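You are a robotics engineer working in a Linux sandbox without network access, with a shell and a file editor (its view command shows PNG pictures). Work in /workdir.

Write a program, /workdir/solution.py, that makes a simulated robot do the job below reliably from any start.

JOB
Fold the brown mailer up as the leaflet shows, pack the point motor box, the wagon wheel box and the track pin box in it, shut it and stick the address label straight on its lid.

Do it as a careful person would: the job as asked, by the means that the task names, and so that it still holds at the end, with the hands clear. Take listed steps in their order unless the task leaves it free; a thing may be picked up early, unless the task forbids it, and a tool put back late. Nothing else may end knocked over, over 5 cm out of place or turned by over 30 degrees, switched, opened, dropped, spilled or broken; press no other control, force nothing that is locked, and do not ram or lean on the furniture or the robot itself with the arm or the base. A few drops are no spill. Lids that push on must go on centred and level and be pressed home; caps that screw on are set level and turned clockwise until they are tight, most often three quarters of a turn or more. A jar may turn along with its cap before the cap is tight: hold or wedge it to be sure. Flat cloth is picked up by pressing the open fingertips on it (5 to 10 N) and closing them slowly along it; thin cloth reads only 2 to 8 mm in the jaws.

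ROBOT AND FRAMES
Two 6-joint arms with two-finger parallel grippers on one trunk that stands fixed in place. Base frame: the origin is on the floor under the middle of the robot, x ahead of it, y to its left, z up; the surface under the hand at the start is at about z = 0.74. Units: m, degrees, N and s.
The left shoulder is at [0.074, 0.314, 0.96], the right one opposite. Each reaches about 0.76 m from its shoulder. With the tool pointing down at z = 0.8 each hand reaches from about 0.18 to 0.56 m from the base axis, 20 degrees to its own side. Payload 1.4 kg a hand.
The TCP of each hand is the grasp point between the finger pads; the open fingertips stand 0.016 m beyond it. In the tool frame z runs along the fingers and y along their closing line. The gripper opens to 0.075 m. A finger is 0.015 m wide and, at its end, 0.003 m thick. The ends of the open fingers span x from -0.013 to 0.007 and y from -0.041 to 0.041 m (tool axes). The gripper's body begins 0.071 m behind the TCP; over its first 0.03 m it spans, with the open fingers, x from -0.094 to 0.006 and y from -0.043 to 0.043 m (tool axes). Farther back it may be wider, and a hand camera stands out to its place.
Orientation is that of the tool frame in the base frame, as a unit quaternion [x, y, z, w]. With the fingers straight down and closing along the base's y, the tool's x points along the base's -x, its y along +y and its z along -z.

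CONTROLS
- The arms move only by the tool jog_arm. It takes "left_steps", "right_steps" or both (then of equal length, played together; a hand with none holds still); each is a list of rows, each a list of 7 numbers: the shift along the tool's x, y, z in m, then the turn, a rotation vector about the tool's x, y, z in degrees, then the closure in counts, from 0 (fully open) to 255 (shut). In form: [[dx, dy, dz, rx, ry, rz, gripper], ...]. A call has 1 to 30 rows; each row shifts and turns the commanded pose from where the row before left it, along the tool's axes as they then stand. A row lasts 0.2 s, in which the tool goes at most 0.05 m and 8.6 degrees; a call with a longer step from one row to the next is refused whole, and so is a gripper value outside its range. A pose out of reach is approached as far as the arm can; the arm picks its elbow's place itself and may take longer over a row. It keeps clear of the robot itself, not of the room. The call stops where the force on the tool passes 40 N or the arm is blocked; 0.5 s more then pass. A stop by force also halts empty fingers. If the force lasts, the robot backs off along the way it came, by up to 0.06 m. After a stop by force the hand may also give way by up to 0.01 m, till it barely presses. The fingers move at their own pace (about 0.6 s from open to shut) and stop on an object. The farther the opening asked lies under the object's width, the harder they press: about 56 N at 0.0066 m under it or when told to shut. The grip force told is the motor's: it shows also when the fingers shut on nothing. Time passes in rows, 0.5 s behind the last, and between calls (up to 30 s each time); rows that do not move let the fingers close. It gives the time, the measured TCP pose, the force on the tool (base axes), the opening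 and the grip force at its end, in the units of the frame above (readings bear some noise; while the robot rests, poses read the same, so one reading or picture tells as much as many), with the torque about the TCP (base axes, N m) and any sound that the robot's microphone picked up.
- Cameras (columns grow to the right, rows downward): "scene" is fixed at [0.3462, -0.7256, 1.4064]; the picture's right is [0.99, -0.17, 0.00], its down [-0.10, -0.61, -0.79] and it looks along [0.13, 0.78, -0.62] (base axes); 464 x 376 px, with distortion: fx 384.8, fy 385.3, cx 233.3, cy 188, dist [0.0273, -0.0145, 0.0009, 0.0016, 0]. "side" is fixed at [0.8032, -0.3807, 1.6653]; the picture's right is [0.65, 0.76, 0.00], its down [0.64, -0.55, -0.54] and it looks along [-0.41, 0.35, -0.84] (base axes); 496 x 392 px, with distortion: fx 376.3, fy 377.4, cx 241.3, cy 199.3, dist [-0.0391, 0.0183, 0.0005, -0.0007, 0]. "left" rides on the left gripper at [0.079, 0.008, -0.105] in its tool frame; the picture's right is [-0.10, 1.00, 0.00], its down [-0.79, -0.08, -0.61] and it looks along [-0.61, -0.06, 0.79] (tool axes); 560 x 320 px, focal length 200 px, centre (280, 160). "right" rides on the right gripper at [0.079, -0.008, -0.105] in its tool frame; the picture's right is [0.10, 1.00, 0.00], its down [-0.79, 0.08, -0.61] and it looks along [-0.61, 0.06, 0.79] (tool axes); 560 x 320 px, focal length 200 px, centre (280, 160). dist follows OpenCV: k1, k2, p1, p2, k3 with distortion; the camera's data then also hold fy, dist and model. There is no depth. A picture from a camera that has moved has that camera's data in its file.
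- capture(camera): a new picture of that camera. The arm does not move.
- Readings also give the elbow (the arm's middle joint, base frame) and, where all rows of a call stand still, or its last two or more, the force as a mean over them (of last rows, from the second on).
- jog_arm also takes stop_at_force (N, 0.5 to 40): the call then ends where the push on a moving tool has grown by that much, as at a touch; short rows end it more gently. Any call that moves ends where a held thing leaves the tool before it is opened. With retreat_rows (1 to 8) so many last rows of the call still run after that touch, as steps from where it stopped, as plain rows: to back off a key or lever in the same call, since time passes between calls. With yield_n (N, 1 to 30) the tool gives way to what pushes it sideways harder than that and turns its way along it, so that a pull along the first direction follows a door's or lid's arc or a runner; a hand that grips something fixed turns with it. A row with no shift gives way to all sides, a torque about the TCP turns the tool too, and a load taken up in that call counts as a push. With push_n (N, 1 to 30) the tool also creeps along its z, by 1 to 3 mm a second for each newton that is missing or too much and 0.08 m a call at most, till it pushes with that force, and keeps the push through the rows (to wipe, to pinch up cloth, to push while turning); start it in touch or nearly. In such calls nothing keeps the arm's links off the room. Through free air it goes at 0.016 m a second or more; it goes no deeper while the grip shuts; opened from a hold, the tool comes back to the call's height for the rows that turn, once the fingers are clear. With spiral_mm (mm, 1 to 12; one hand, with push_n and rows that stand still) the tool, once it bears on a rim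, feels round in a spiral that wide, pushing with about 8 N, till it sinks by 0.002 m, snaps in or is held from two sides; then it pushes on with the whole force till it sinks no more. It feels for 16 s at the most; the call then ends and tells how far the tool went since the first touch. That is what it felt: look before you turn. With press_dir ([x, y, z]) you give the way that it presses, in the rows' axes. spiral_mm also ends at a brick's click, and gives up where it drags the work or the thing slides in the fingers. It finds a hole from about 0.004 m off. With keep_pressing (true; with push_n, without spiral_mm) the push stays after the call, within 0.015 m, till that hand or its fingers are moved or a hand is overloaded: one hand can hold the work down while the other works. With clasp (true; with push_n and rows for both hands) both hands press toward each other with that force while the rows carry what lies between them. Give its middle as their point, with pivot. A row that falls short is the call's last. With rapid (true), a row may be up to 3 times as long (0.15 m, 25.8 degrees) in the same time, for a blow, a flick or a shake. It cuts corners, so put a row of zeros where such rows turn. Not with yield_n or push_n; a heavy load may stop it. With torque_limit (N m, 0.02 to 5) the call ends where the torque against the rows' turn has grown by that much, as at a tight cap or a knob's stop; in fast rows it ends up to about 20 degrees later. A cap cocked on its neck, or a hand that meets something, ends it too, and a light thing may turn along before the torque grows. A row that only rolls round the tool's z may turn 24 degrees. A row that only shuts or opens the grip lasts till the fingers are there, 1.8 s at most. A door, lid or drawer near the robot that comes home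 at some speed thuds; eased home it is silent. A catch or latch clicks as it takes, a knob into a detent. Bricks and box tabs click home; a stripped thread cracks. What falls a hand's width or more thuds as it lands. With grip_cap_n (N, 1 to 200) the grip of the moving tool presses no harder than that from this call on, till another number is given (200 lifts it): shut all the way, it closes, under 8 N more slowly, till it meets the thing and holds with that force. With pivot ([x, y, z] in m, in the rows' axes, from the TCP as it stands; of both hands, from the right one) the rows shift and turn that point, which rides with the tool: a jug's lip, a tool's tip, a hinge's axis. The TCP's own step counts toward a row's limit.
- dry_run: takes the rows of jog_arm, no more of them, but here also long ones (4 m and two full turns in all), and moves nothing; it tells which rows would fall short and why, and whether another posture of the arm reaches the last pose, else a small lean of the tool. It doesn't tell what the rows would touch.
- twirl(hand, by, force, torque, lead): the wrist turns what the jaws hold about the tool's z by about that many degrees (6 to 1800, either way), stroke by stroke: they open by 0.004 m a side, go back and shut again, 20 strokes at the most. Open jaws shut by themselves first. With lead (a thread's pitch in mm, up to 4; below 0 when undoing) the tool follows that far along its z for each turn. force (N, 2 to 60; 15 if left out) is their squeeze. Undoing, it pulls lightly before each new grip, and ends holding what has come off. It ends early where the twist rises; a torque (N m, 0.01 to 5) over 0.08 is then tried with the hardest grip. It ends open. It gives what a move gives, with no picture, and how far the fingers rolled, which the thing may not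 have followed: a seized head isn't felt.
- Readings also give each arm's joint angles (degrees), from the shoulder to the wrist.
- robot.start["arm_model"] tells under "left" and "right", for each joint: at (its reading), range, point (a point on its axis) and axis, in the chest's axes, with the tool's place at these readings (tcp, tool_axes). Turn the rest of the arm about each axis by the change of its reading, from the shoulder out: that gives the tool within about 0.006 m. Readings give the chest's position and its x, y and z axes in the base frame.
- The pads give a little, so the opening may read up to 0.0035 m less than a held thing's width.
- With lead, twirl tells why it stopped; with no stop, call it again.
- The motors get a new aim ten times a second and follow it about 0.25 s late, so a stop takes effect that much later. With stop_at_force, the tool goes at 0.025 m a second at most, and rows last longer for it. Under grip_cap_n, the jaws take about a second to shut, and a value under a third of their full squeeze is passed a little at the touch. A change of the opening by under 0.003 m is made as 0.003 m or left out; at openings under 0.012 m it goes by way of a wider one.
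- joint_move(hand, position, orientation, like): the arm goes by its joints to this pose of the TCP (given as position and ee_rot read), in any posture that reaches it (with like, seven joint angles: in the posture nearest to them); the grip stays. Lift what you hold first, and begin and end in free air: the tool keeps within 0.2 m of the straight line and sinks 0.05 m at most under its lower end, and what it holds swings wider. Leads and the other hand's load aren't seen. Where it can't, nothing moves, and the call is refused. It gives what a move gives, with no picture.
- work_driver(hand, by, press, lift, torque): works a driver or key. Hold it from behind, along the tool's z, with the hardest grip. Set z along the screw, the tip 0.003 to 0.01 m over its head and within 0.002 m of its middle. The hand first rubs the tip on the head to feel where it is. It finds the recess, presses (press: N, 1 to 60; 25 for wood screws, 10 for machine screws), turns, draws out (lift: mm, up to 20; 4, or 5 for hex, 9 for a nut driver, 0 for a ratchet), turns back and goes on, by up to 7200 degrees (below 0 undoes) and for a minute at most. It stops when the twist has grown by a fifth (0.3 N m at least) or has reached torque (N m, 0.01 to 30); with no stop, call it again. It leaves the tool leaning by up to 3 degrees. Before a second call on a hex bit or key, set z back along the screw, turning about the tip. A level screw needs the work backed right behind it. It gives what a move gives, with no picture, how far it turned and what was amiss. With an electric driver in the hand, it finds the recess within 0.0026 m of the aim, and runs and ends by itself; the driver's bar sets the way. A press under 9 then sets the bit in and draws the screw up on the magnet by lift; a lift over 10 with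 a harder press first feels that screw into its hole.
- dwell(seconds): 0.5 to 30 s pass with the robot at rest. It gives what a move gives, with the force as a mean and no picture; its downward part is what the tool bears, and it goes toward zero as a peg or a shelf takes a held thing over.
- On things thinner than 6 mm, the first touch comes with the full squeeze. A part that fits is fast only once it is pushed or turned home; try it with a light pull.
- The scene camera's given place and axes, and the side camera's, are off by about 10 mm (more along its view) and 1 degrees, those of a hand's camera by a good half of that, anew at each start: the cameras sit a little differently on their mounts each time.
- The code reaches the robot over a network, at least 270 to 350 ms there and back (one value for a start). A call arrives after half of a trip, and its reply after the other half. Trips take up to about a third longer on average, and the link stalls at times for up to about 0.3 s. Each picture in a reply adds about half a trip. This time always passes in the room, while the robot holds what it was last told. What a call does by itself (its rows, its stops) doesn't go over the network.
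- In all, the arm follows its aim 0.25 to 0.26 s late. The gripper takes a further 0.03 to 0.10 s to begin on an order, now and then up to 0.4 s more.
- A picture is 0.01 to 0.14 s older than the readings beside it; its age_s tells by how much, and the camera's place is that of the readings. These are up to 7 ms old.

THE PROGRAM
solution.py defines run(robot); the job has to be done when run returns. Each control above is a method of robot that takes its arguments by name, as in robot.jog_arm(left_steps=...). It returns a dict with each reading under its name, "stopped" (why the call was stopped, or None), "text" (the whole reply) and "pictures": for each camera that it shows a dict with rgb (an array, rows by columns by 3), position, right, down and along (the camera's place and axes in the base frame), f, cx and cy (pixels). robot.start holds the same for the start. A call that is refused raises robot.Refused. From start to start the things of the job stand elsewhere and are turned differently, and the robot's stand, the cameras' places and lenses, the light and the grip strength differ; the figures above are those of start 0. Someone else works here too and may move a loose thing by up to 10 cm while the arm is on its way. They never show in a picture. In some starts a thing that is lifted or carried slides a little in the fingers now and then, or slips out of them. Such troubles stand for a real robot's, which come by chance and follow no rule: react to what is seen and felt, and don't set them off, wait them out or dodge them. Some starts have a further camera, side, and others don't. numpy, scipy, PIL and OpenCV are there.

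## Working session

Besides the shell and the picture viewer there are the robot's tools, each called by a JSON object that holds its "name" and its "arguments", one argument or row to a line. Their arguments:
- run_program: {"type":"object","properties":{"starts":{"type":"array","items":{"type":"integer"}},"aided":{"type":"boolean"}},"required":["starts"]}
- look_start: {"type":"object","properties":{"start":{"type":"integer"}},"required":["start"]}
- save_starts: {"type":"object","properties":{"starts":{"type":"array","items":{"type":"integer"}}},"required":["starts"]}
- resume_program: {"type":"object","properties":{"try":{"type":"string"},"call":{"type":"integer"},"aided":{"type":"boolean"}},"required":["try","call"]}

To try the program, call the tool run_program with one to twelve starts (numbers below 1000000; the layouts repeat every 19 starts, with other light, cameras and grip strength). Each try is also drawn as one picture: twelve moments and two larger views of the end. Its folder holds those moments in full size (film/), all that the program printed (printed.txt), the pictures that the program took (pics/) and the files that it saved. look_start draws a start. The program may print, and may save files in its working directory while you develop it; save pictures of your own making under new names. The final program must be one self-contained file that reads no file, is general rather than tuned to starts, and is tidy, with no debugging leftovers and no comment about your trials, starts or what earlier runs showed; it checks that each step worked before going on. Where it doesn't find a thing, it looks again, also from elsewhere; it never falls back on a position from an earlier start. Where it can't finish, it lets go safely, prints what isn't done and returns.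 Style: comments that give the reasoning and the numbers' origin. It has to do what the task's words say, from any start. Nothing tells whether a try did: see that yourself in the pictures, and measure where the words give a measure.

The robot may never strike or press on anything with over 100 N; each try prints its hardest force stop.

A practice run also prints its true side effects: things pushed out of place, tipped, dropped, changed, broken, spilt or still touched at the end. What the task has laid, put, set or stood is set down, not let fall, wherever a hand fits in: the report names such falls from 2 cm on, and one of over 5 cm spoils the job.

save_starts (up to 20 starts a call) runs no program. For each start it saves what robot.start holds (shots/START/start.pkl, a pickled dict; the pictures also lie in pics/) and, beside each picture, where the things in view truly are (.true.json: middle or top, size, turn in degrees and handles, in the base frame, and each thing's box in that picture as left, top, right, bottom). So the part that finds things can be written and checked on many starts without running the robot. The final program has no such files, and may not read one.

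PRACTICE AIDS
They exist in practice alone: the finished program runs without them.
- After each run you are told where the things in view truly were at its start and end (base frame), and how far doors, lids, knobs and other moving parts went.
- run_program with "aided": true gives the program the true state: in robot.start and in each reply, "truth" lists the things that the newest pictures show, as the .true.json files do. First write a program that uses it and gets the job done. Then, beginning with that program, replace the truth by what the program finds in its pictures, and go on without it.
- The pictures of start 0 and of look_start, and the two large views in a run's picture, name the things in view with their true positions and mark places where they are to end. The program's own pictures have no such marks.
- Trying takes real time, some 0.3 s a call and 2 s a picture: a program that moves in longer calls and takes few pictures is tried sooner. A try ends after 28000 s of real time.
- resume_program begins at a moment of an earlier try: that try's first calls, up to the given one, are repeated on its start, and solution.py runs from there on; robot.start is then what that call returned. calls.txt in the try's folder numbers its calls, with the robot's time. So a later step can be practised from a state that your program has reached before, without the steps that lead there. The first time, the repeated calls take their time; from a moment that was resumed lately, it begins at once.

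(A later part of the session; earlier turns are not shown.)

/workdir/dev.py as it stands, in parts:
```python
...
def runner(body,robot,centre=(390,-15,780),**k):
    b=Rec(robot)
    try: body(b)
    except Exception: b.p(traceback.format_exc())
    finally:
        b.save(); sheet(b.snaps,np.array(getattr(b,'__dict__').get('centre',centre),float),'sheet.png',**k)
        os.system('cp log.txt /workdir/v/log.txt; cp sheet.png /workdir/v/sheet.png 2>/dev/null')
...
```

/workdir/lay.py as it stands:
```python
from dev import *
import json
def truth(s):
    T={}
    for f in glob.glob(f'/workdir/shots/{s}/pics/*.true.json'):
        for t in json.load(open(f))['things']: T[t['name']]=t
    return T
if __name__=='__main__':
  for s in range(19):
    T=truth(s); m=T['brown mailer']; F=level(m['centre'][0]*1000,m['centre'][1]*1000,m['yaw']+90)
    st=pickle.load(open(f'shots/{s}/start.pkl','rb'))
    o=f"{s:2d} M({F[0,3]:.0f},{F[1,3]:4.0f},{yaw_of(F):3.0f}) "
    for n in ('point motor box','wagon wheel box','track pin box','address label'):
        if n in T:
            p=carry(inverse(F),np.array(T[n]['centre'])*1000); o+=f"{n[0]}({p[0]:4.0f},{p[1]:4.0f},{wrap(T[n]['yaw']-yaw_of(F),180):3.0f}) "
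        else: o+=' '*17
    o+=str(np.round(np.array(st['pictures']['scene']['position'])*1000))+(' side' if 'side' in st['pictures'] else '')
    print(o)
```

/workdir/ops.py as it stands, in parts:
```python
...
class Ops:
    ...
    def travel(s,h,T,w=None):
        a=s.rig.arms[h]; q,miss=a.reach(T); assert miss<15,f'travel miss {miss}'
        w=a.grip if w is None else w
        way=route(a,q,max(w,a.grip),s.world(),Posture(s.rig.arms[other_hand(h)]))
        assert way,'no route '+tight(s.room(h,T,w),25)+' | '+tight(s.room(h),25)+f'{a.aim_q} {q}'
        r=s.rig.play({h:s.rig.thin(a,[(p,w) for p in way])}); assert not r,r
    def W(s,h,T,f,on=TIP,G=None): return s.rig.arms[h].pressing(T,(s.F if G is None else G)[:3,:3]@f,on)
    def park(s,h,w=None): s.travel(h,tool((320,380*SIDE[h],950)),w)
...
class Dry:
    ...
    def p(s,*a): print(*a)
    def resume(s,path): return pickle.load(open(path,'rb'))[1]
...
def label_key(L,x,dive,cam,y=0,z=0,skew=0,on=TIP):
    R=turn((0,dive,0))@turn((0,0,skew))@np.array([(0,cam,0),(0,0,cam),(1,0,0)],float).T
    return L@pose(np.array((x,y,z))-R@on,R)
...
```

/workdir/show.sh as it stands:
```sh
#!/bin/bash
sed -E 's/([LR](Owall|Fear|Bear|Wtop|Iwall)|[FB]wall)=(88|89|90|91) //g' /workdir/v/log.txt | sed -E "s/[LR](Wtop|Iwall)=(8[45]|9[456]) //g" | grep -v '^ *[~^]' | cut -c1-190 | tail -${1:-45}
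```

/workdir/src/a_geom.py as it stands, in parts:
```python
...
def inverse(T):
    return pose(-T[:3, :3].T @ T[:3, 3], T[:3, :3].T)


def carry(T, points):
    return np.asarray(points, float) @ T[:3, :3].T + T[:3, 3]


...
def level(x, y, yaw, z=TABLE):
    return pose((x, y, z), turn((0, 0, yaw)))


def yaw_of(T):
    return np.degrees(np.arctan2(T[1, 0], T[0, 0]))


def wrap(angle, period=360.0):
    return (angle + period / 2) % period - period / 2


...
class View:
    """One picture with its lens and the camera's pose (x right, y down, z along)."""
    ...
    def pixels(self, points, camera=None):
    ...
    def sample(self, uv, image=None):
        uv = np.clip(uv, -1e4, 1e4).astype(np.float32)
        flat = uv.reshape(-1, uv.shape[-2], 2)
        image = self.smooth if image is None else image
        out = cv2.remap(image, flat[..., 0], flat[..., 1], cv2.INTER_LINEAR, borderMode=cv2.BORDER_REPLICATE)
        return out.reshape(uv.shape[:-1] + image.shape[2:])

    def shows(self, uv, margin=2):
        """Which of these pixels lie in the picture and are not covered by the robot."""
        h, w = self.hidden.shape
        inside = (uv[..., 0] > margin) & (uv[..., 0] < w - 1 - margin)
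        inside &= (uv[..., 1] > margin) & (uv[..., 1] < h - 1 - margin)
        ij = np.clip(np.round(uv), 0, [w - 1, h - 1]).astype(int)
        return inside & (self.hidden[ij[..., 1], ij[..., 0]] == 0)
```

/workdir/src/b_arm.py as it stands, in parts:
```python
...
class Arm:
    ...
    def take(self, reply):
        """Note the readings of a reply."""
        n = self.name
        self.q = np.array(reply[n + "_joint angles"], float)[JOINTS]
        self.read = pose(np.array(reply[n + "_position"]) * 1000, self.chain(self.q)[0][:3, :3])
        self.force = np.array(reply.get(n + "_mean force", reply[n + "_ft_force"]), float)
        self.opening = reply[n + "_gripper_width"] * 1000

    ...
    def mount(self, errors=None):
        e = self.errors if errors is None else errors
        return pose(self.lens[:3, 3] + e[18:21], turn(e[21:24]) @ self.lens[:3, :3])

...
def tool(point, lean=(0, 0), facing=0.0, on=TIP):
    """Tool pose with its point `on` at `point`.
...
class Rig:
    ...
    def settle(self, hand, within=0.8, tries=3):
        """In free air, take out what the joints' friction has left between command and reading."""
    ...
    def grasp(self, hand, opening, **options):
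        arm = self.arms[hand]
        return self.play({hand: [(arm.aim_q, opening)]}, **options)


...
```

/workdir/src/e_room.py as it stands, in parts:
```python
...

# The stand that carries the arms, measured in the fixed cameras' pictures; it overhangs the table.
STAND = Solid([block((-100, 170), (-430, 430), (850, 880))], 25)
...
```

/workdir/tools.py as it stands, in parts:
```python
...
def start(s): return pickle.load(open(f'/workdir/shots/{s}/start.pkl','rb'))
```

View /workdir/v/sheet.png

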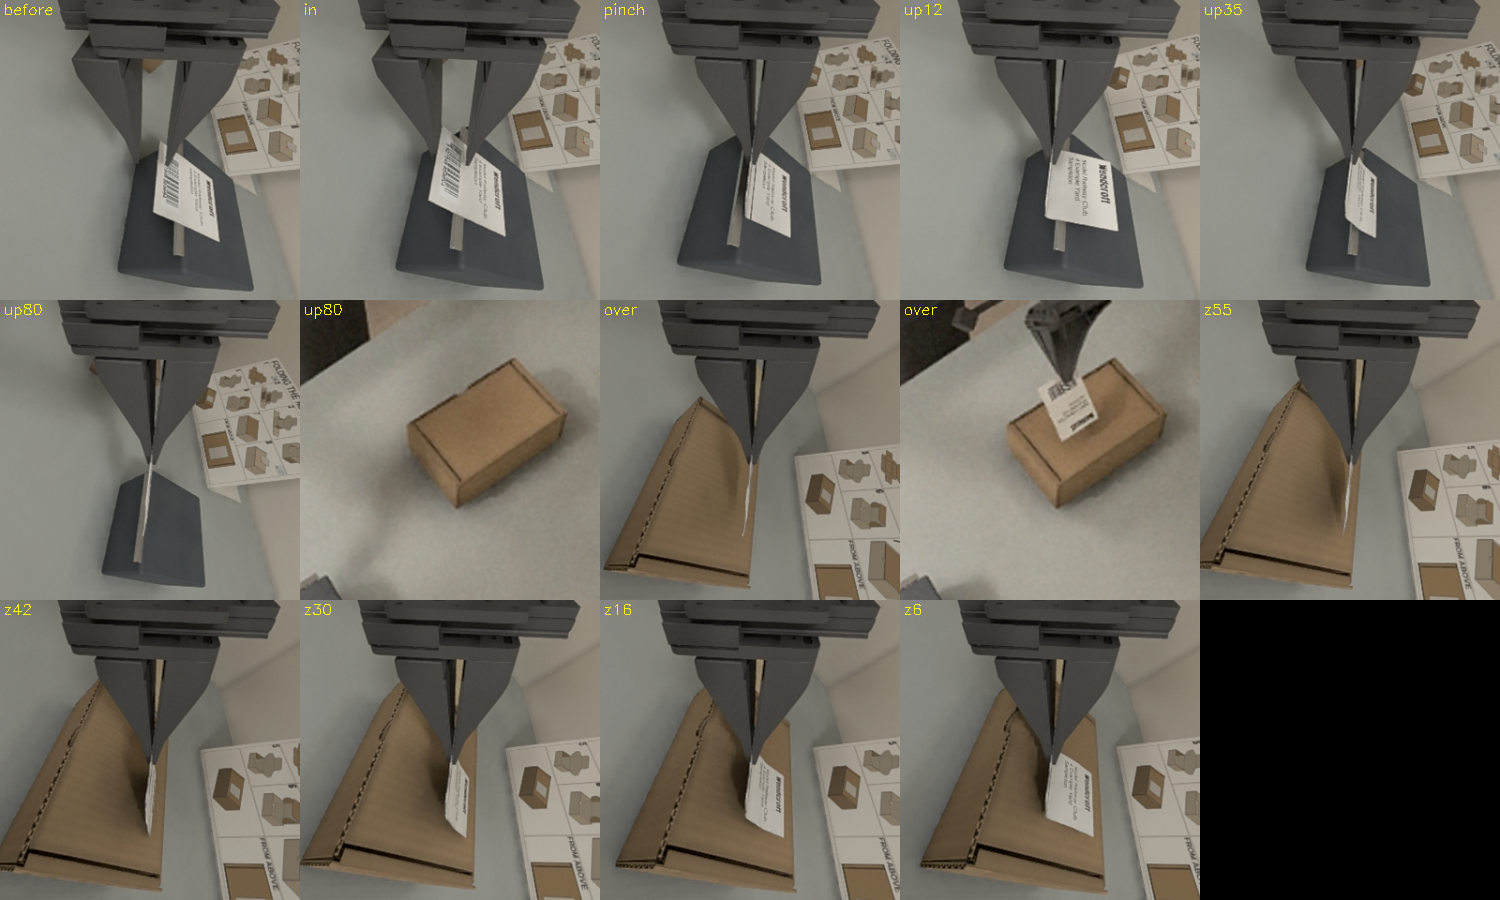

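```bash
cd /workdir; cat > t17.py <<'E'
from ops import *
o=pickle.load(open('runs/068_start0/ck_closed.pkl','rb'))[1]; a=o['rig'].arms['right']
L=pickle.load(open('runs/068_start0/log.pkl','rb')); tiles=[]
Lf=level(503,-368,-7,815)
for i,(n,k,r) in enumerate(L):
    if 'right_position' in r: a.take(r)
    if n=='capture' and k['camera']=='right':
        v=View(r['pictures']['right']); v.pose=a.now()@a.mount()
        g=np.stack(np.meshgrid(np.arange(70,-70,-.25),np.arange(70,-70,-.25),indexing='ij'),-1); P=carry(Lf,np.concatenate([g,0*g[...,:1]],-1))
        im=np.ascontiguousarray((255*(v.sample(v.pixels(P),v.rgb)/255.)**.7).astype(np.uint8))
        for x in range(-60,61,10): cv2.line(im,(0,(70-x)*4),(25,(70-x)*4),(255,0,0)); cv2.putText(im,str(x),(28,(70-x)*4+4),0,.4,(255,255,0))
        tiles.append(im)
cv2.imwrite('v/a.png',np.hstack([tiles[0],tiles[2]])[...,::-1])
L=pickle.load(open('runs/071_start0/log.pkl','rb'))
for n,k,r in L:
    if r.get('stopped'): print(r['text'][:700])
E
python3 t17.py
```

```text
t: 1046.8
left_position: [0.3255, 0.3804, 0.9648]
left_ee_rot: [0.004, 1.0, 0.005, -0.006]
left_ft_force: [-1.4, 0.6, -0.5]
left_mean force: [0.39, -0.06, -0.06]
left_moment: [0.03, 0.01, 0.02]
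left_gripper_width: 0.0
left_grasp_force: 43.6
left_joint angles: [-14.1, 11.0, 0.0, 96.1, 73.5, 90.7, -14.6]
left_elbow: [0.1281, 0.3171, 1.2191]
right_position: [0.4803, -0.3541, 0.8438]
right_ee_rot: [-0.608, 0.674, -0.324, 0.267]
right_ft_force: [1.6, -0.8, 2.3]
right_mean force: [-5.59, 1.6, 3.67]
right_moment: [0.05, -0.06, -0.06]
right_gripper_width: 0.0003
right_grasp_force: 55.9
right_joint angles: [1.5, 19.0, 0.0, 141.5, -29.7, 97.5, -86.0]
right_elbow: [0.1659, -0.2968, 1.2099]
right joints
```

View /workdir/v/a.png

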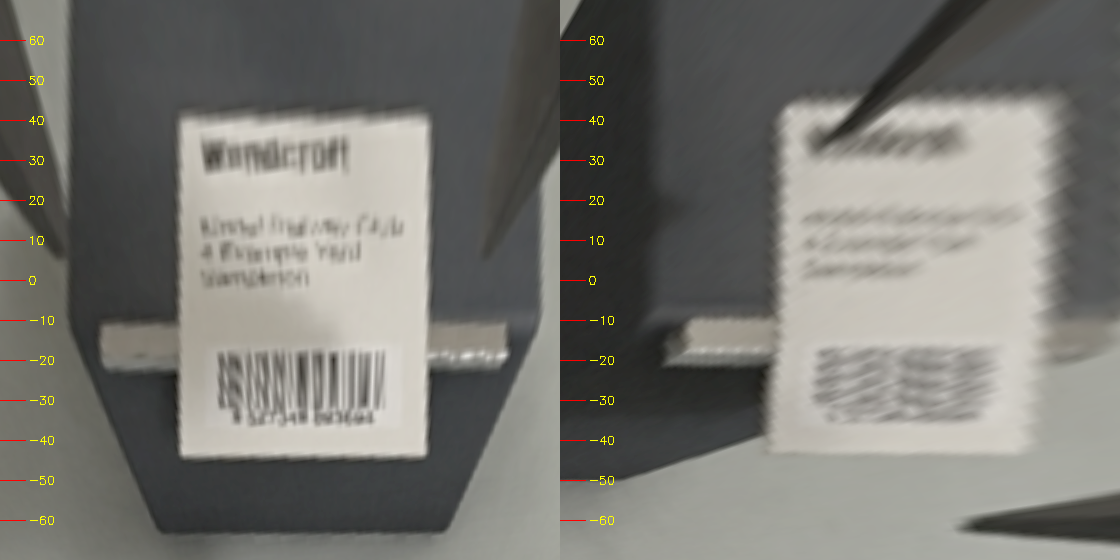

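```bash
cd /workdir
cat > solution.py <<'E'
import sys; sys.path.insert(0,'/workdir')
from ops import *
def body(b):
    o=b.resume('/workdir/runs/071_start0/ck_laid.pkl'); s=Ops(b,o); rig=s.rig; s.A.update({'lid':90,'tuck':90})
    h='right'; g='left'; cam=-1; d=45
    def st(tag,keep=(h,),cams=(h,g),x=h):
        s.st(tag,x,cams=cams,keep=keep)
        if not s.dry: t=b.T['address label']; b.p('     label',carry(inverse(s.F),np.array(t['centre'])*1000-(4,0,0)),t['yaw']+90-yaw_of(s.F),t['tilt'],t['foot_top_z'])
    P=s.F@level(0,-22,0,76.5); K=lambda x,z=0,L=P,d=d:label_key(L,x,d,cam,z=z)
    S=lambda z:P@tool((25,0,z),(-5,-35),-90)
    s.travel(g,S(25),0); rig.settle(g); rig.go(g,S(1),s.W(g,S(0),(0,0,-8)),speed=30); st('held',x=g)
    rig.grasp(h,6); st('open'); rig.go(h,K(-36,5),speed=20); st('b36'); rig.go(h,K(-48,5),speed=20); st('b48'); rig.go(h,K(-70,20),speed=40); st('b70',(h,g))
    s.park(h); rig.go(g,S(25)); st('free',(g,),(g,))
    T=lambda x,z:P@tool((x,0,z),(10,-15),0)
    s.travel(g,T(30,15),40); rig.settle(g)
    for x in (30,15,0,-15,-30):
        rig.go(g,T(x,8),T(x,1),s.W(g,T(x,0),(0,0,-8)),speed=50); st(f'tap{x}',(),(g,),g); rig.go(g,T(x,8))
    rig.go(g,T(-30,40)); st('end',(g,),(g,)); s.park(g); st('end',('side',),('side',))
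def run(robot): runner(body,robot,centre=(475,-20,820),size=300,span=250,cols=5)
if __name__=='__main__': body(Dry())
E
python3 solution.py
```

```text
held f:lid=-1
open f:lid=4
b36 f:lid=3
b48 f:lid=3 f:front=4 f:tuck=5
b70 f:front=6 f:lid=7 f:tuck=7
free f:lid=6
tap30 f:lid=-1
tap15 f:lid=-1
tap0 f:lid=-1
tap-15 f:lid=-1
tap-30 f:lid=-1
end f:lid=3
end 
```

{"name": "resume_program", "arguments": {
  "try": "071_start0",
  "call": 763,
  "aided": true
}}

```text
start 0: the program ran to its end; ended at 1127 s after 45 calls; force stops 1, the hardest at 40 N; side effects: none; picture: runs/072_start0/film.png
truly, at the start (base frame, m): brown mailer middle [0.381, -0.015, 0.741], turned -89.0 degrees; point motor box middle [0.573, 0.393, 0.754], turned -5.0 degrees; brown mailer inside top [0.385, -0.015, 0.743], turned -89.0 degrees; wagon wheel box middle [0.565, 0.311, 0.754], turned -5.0 degrees; track pin box middle [0.557, 0.229, 0.754], turned -5.0 degrees; address label middle [0.507, -0.368, 0.815], turned -97.0 degrees; brown mailer right front ear middle [0.291, -0.131, 0.741], turned to -0.0 degrees (shut 90.0, open 0.0); brown mailer front wall middle [0.288, -0.016, 0.741], turned to 0.0 degrees (shut 90.0, open 0.0); brown mailer right outer wall middle [0.382, -0.145, 0.741], turned to -0.0 degrees (shut 90.0, open 0.0); brown mailer right wall top middle [0.383, -0.185, 0.741], turned to 0.0 degrees (shut 90.0, open 0.0); brown mailer right inner wall middle [0.383, -0.224, 0.741], turned to 0.0 degrees (shut 90.0, open 0.0); brown mailer right back ear middle [0.474, -0.13, 0.741], turned to 0.0 degrees (shut 90.0, open 0.0); brown mailer back wall middle [0.474, -0.014, 0.741], turned to -0.0 degrees (shut 90.0, open 0.0); brown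 mailer left front ear middle [0.288, 0.099, 0.741], turned to -0.0 degrees (shut 90.0, open 0.0); brown mailer left outer wall middle [0.38, 0.115, 0.741], turned to -0.0 degrees (shut 90.0, open 0.0); brown mailer left back ear middle [0.472, 0.101, 0.741], turned to 0.0 degrees (shut 90.0, open 0.0)
truly, at the end (base frame, m): address label middle [0.464, -0.044, 0.814], turned -94.0 degrees; label feeder middle [0.55, -0.373, 0.777], turned -97.0 degrees; order board middle [0.566, 0.313, 0.743], turned -5.0 degrees; brown mailer right wall top middle [0.458, -0.106, 0.814], turned to 94.3 degrees (shut 90.0, open 0.0); brown mailer right outer wall middle [0.457, -0.109, 0.778], turned to 89.7 degrees (shut 90.0, open 0.0); brown mailer right inner wall middle [0.458, -0.102, 0.778], turned to 85.1 degrees (shut 90.0, open 0.0); brown mailer right lid wing middle [0.46, -0.098, 0.785], turned to 89.1 degrees (shut 90.0, open 0.0); brown mailer left wall top middle [0.472, 0.074, 0.814], turned to 94.7 degrees (shut 90.0, open 0.0); brown mailer left front ear middle [0.441, 0.077, 0.777], turned to 89.5 degrees (shut 90.0, open 0.0); brown mailer left outer wall middle [0.473, 0.078, 0.778], turned to 89.7 degrees (shut 90.0, open 0.0); brown mailer left inner wall middle [0.472, 0.07, 0.778], turned to 84.8 degrees (shut 90.0, open 0.0); brown mailer left lid wing middle [0.474, 0.066, 0.785], turned to 89.1 degrees (shut 90.0, open 0.0); brown mailer lid middle [0.465, -0.016, 0.812], turned to 91.4 degrees (shut 90.0, open 0.0); brown mailer front wall middle [0.408, -0.011, 0.778], turned to 89.3 degrees (shut 90.0, open 0.0); brown mailer tuck flap middle [0.411, -0.011, 0.777], turned to 88.3 degrees (shut 90.0, open 0.0); brown mailer back wall middle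 [0.521, -0.02, 0.778], turned to 91.0 degrees (shut 90.0, open 0.0)
truly, parts that move: brown mailer right front ear turns from 90 (shut) to 0 (open) degrees: -0 at the start, -0 to 89.5 on the way, 89.5 at the end; brown mailer front wall turns from 90 (shut) to 0 (open) degrees: 0 at the start, 0 to 89.4 on the way, 89.3 at the end; brown mailer right outer wall turns from 90 (shut) to 0 (open) degrees: -0 at the start, -0 to 89.7 on the way, 89.7 at the end; brown mailer right wall top turns from 90 (shut) to 0 (open) degrees: 0 at the start, 0 to 94.5 on the way, 94.3 at the end; brown mailer right inner wall turns from 90 (shut) to 0 (open) degrees: 0 at the start, 0 to 85.1 on the way, 85.1 at the end; brown mailer right back ear turns from 90 (shut) to 0 (open) degrees: 0 at the start, 0 to 0 on the way, 0 at the end; brown mailer back wall turns from 90 (shut) to 0 (open) degrees: -0 at the start, -0 to 91.1 on the way, 91 at the end; brown mailer left front ear turns from 90 (shut) to 0 (open) degrees: -0 at the start, -0 to 89.5 on the way, 89.5 at the end
```

```bash
cd /workdir; ./show.sh 40 | sed -E 's/ (LLwing|RLwing|Tflap)=[0-9]+//g' | cut -c1-150
```

```text
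[770] held [ 22.3 -21.8  78.4] [-0.6  2.   9.8] w0 lid=91 M=[471, -14, 741],-5,t0
     label [  1.5 -25.   83. ] 1.1 2 [0.813, 0.832]
[773] open [-26.4 -21.3  84.1] [ 0.1 -0.1  0.5] w6 lid=92 M=[471, -15, 741],-5,t0
     label [  0.5 -25.1  82. ] 1.1 2 [0.813, 0.83]
[776] b36 [-36.2 -20.9  80.9] [1.6 1.6 0.1] w6 lid=92 M=[471, -15, 741],-5,t0
     label [ -1.5 -25.3  77. ] 1.1 2 [0.813, 0.821]
[779] b48 [-48.2 -20.6  80.8] [ 0.7  1.9 -0.2] w6 lid=92 LOwall=90
     label [ -1.5 -25.3  74. ] 1.1 2 [0.813, 0.816]
   NOTE 780 right hand out of reach, appro row 4 (row 4: the arm would meet the other arm; short by 0.007 m and 0.0 degrees)
[782] b70 [-63.5 -20.3  91.7] [0.5 0.7 0.3] w6 lid=92 LOwall=90
     label [ -1.5 -25.3  74. ] 1.1 2 [0.813, 0.816]
[785] free [-119.2 -376.2  208.4] [ 0.7 -0.8  0.6] w6 lid=92 LOwall=90
     label [ -1.5 -25.3  75. ] 1.1 2 [0.813, 0.816]
[791] tap30 [ 27.9 -20.6  82.1] [-0.8  1.8 16. ] w40 lid=92 LOwall=90
     label [ -1.5 -25.3  74. ] 1.1 2 [0.813, 0.816]
[794] tap15 [ 24.2 -22.   82. ] [ 2.2  1.8 16.5] w40 lid=91 LOwall=90
     label [ -2.5 -25.3  74. ] 1.1 2 [0.813, 0.816]
[797] tap0 [ 11.5 -22.9  81.7] [ 2.4  1.4 16. ] w40 lid=91 LOwall=90
     label [ -5.4 -26.6  74. ] 1.1 2 [0.813, 0.816]
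[800] tap-15 [ -8.7 -21.7  80.6] [ 1.7  0.9 15.2] w40 lid=91 LFear=90
     label [ -7.4 -26.8  74. ] 1.1 2 [0.813, 0.816]
[803] tap-30 [-26.2 -20.7  79.3] [ 1.5  0.9 14.9] w40 lid=91 LFear=90
     label [ -7.4 -26.8  74. ] 1.1 2 [0.812, 0.816]
[806] end [-119.2 -376.   208.7] [-0.5  0.1 -0.4] w6 lid=91 LFear=90
     label [ -7.4 -26.8  74. ] 1.1 2 [0.812, 0.816]
[808] end [-119.2 -376.   208.7] [-0.6 -0.2 -1. ] w6 lid=91 LFear=90
     label [ -7.4 -26.8  74. ] 1.1 2 [0.812, 0.816]
```

View /workdir/v/sheet.png

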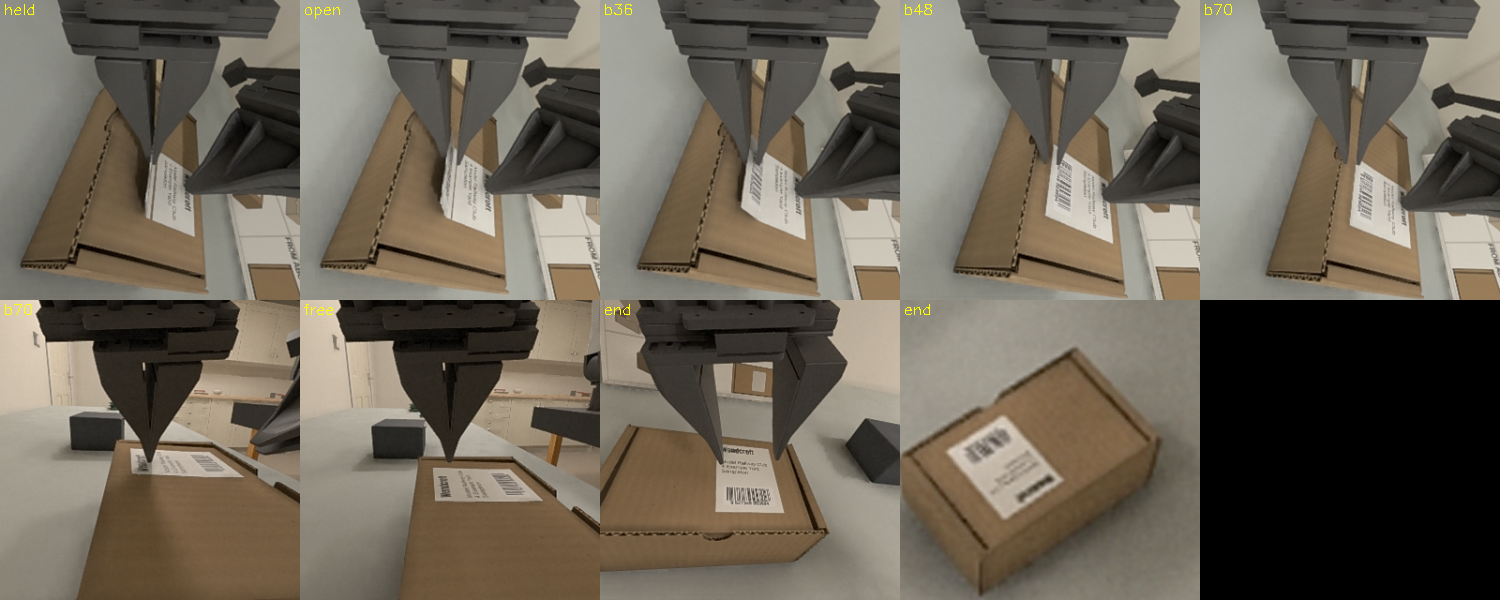

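```bash
cd /workdir
cat > t18.py <<'E'
from ops import *
from lay import truth
tiles=[]; names=set()
for n in range(19):
    T=truth(n); im=np.full((300,400,3),235,np.uint8); px=lambda P:np.round(np.c_[200-np.array(P)[:,1]*.3,310-np.array(P)[:,0]*.3]).astype(np.int32)
    m=T['brown mailer']; F=level(m['centre'][0]*1000,m['centre'][1]*1000,m['yaw']+90)
    for p in PANELS.values(): cv2.fillPoly(im,[px(carry(F,np.c_[p[3],0*p[3][:,0]]))],(190,150,110))
    for p in PANELS.values(): cv2.polylines(im,[px(carry(level(345,-10,0),np.c_[p[3],0*p[3][:,0]]))],1,(0,0,255))
    for k,t in T.items():
        names.add(k)
        if 'mailer' in k and 'leaflet' not in k or 'size' not in t: continue
        a,b=np.array(t['size'][:2])*500; c=np.array(t.get('centre',t.get('top')))*1000
        cv2.polylines(im,[px(carry(level(c[0],c[1],t['yaw']),[(a,b,0),(a,-b,0),(-a,-b,0),(-a,b,0)]))],1,(0,0,0))
    cv2.polylines(im,[px(carry(F,[(-165,-700,0),(-165,700,0)]))],0,(0,160,0)); cv2.polylines(im,[px([(170,-430),(170,430)])],0,(255,0,0))
    cv2.putText(im,str(n),(5,20),0,.7,(0,0,0)); tiles.append(im)
tiles.append(0*tiles[0]); cv2.imwrite('v/a.png',np.vstack([np.hstack(tiles[i:i+5]) for i in range(0,20,5)])[...,::-1])
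print([n for n in names if 'brown' not in n])
for n in range(19):
    T=truth(n); m=T['brown mailer']; F=level(m['centre'][0]*1000,m['centre'][1]*1000,m['yaw']+90)
    print(n,np.round(F[:2,3]),round(yaw_of(F)),*[(k[:5],*np.round(carry(inverse(F),np.array(T[k]['centre'])*1000))[:2].astype(int).tolist(),round(wrap(T[k]['yaw']-yaw_of(F),180))) for k in ('label feeder','order board','mailer leaflet') if k in T])
E
python3 t18.py
```

```text
['address label', 'order board', 'wagon wheel box', 'track pin box', 'point motor box', 'label feeder']
0 [381. -15.] 1
1 [280.  33.] 22 ('order', 184, 355, -8)
2 [381. -21.] 0 ('label', 113, -373, -81) ('order', 61, 399, -35)
3 [430. -65.] -2
4 [418. -17.] -7
5 [361. -71.] -27
6 [265. -67.] -21 ('order', -22, 414, -35)
7 [294.  77.] 12
8 [436.  28.] -3 ('label', 114, -359, -83) ('order', 45, 409, -18)
9 [331. -71.] -8
10 [404. -66.] -19 ('label', 263, -264, -50)
11 [279. -20.] 16
12 [387. -19.] -6 ('label', 189, -339, -61)
13 [427. -17.] 5 ('label', 131, -367, 85) ('order', 76, 394, -78)
14 [249. -17.] -12
15 [261. -16.] 7 ('label', 101, -350, -76) ('order', 109, 376, -90)
16 [250.  27.] 17
17 [ 442. -122.] -16
18 [308.  26.] 1
```

View /workdir/v/a.png

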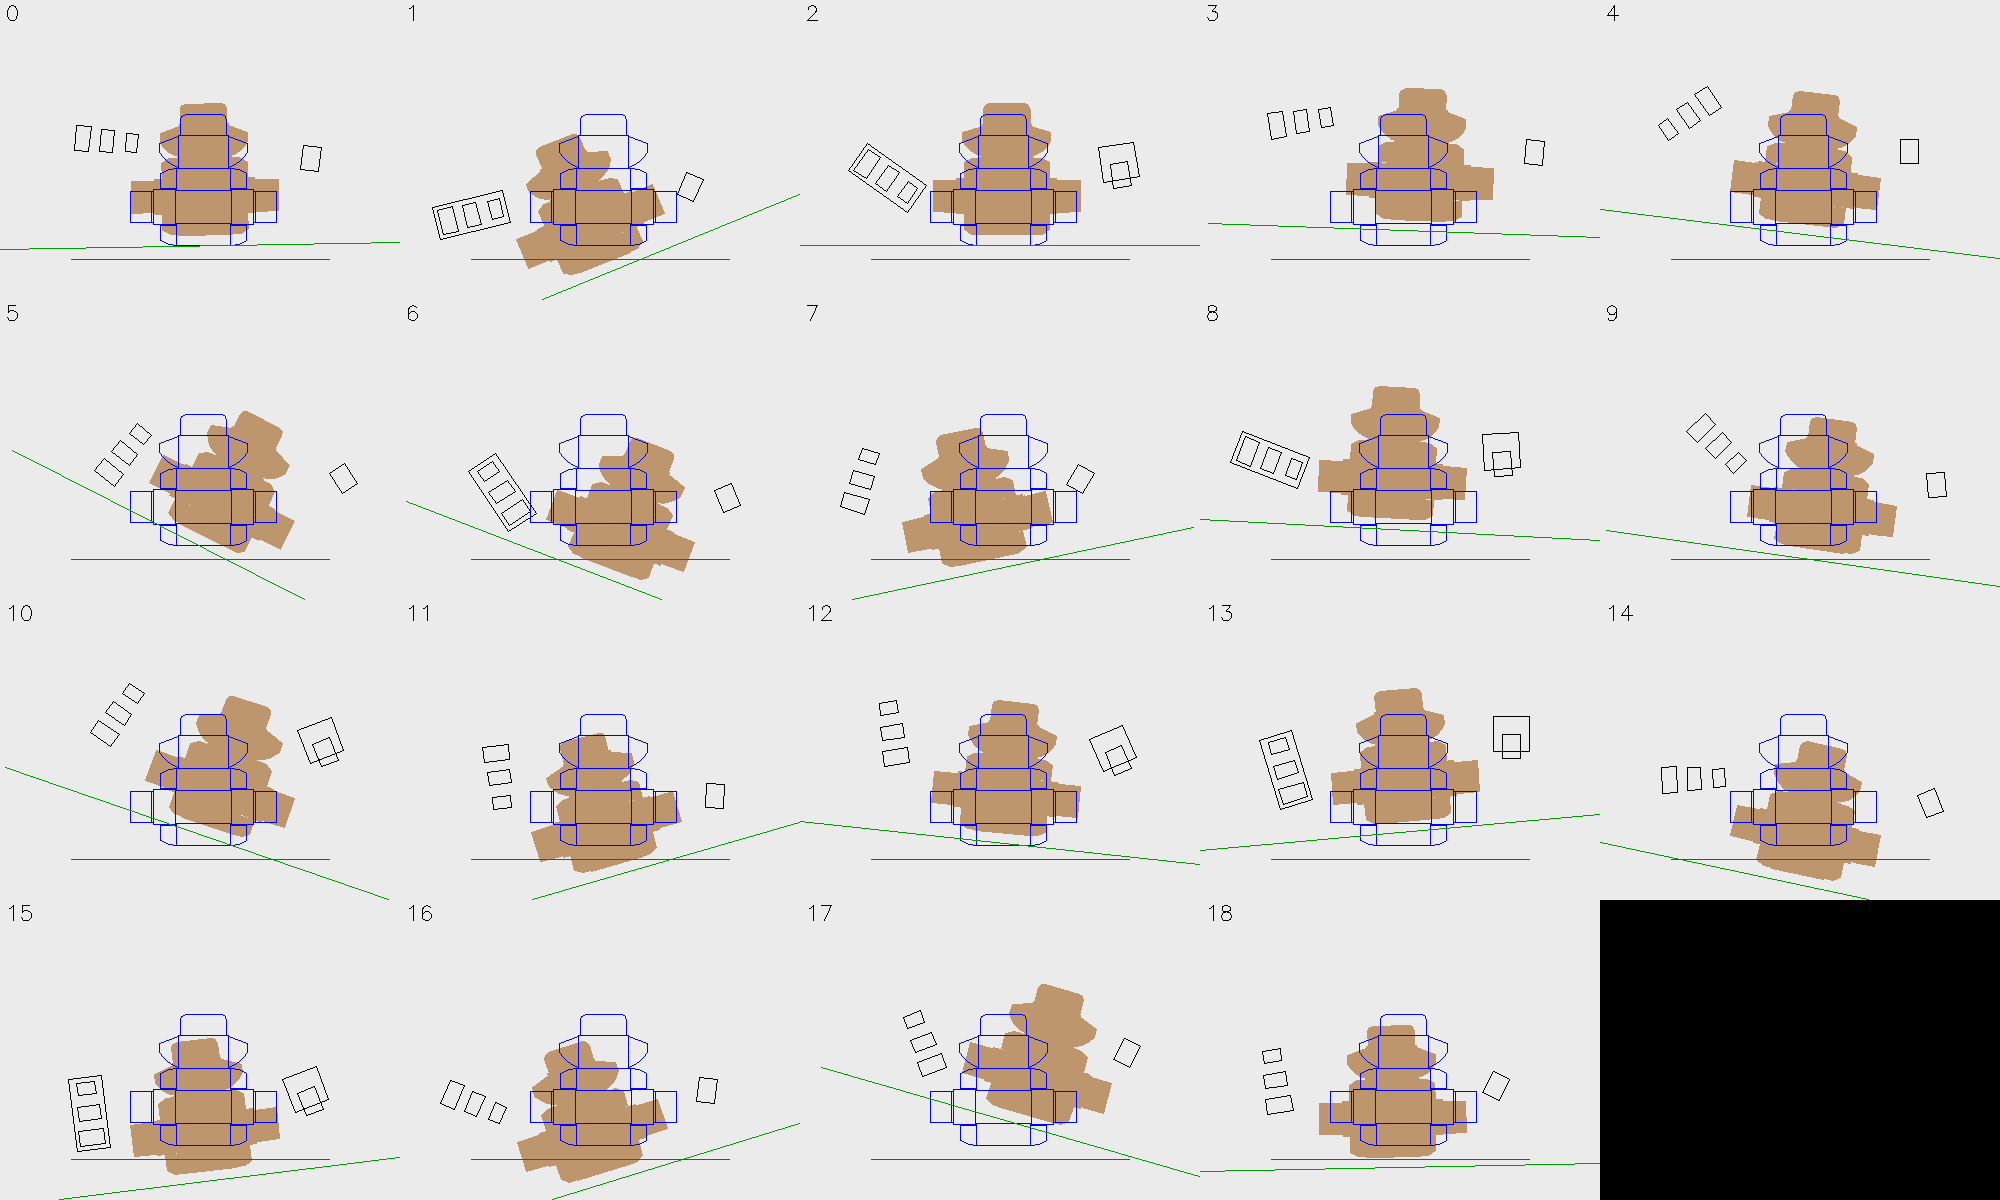

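```bash
cd /workdir; cat > t19.py <<'E'
from ops import *
from lay import truth
tiles=[]
g=np.stack(np.meshgrid(np.arange(620,-280,-3.),np.arange(600,-600,-3.),indexing='ij'),-1)
for n in range(19):
    T=truth(n); m=T['brown mailer']; F=level(m['centre'][0]*1000,m['centre'][1]*1000,m['yaw']+90)
    st=pickle.load(open(f'shots/{n}/start.pkl','rb')); c='side' if 'side' in st['pictures'] and n%2 else 'scene'; v=View(st['pictures'][c])
    uv=v.pixels(carry(F,np.concatenate([g,0*g[...,:1]],-1))); im=np.ascontiguousarray((255*(v.sample(uv,v.rgb)/255.)**.7*v.shows(uv)[...,None]).astype(np.uint8))
    for x in (-165,400,500): cv2.line(im,(0,int((620-x)/3)),(400,int((620-x)/3)),(255,0,0))
    cv2.putText(im,f'{n} {c}',(5,20),0,.6,(255,255,0)); tiles.append(im)
tiles.append(0*tiles[0]); cv2.imwrite('v/a.png',np.vstack([np.hstack(tiles[i:i+5]) for i in range(0,20,5)])[...,::-1])
E
python3 t19.py
```

```text
(no output)
```

View /workdir/v/a.png

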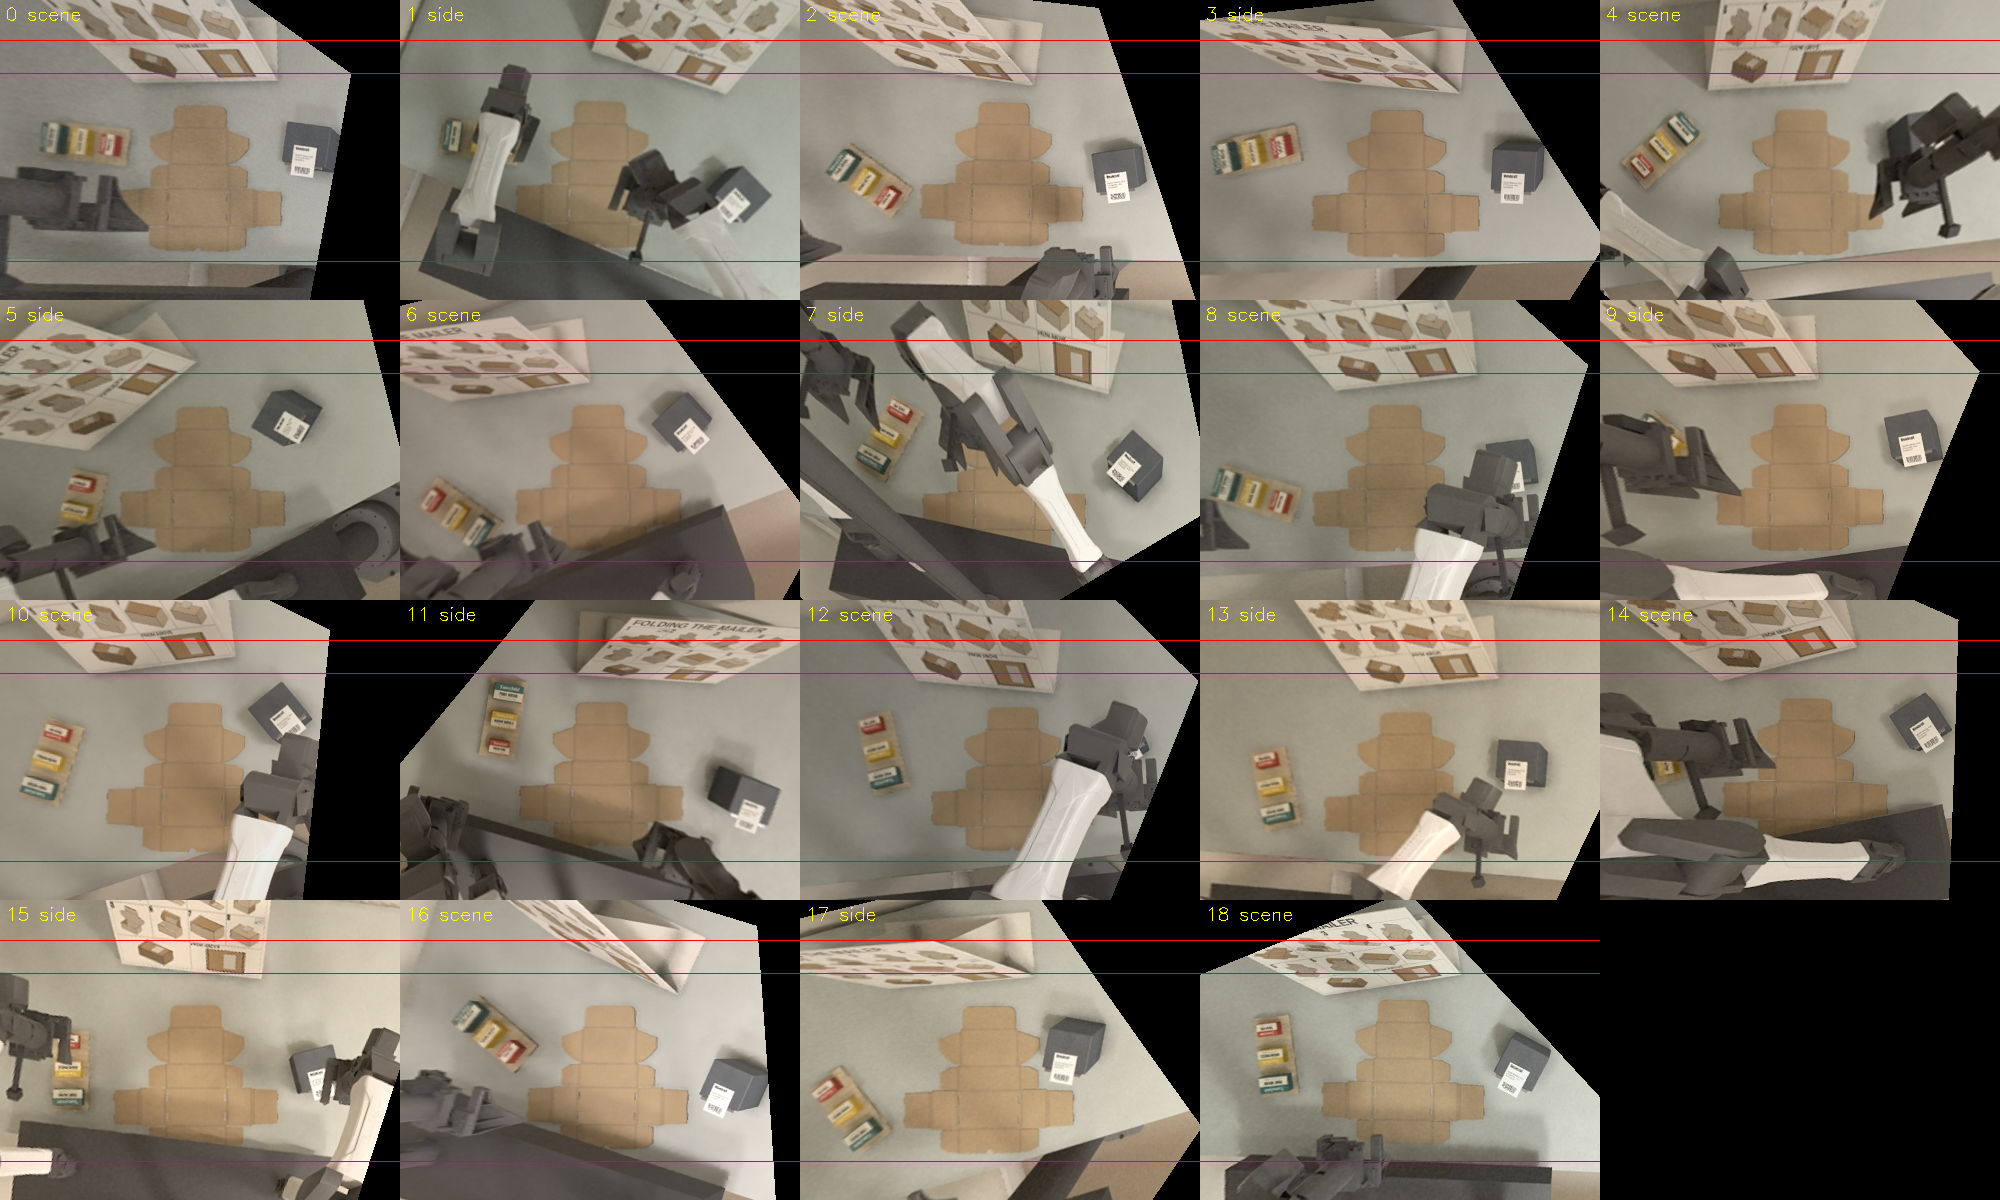

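```bash
cd /workdir; cat > t19.py <<'E'
from ops import *
from lay import truth
tiles=[]
g=np.stack(np.meshgrid(np.arange(960,60,-3.),np.arange(600,-600,-3.),indexing='ij'),-1)
for n in range(19):
    st=pickle.load(open(f'shots/{n}/start.pkl','rb')); c='side' if 'side' in st['pictures'] and n%2==0 else 'scene'; v=View(st['pictures'][c])
    uv=v.pixels(np.concatenate([g,0*g[...,:1]+740],-1)); im=np.ascontiguousarray((255*(v.sample(uv,v.rgb)/255.)**.7*v.shows(uv)[...,None]).astype(np.uint8))
    for x in (200,300,600,700,800): cv2.line(im,(0,int((960-x)/3)),(400,int((960-x)/3)),(255,0,0))
    cv2.putText(im,f'{n} {c}',(5,20),0,.6,(255,255,0)); tiles.append(im)
tiles.append(0*tiles[0]); cv2.imwrite('v/a.png',np.vstack([np.hstack(tiles[i:i+5]) for i in range(0,20,5)])[...,::-1])
E
python3 t19.py
```

```text
(no output)
```

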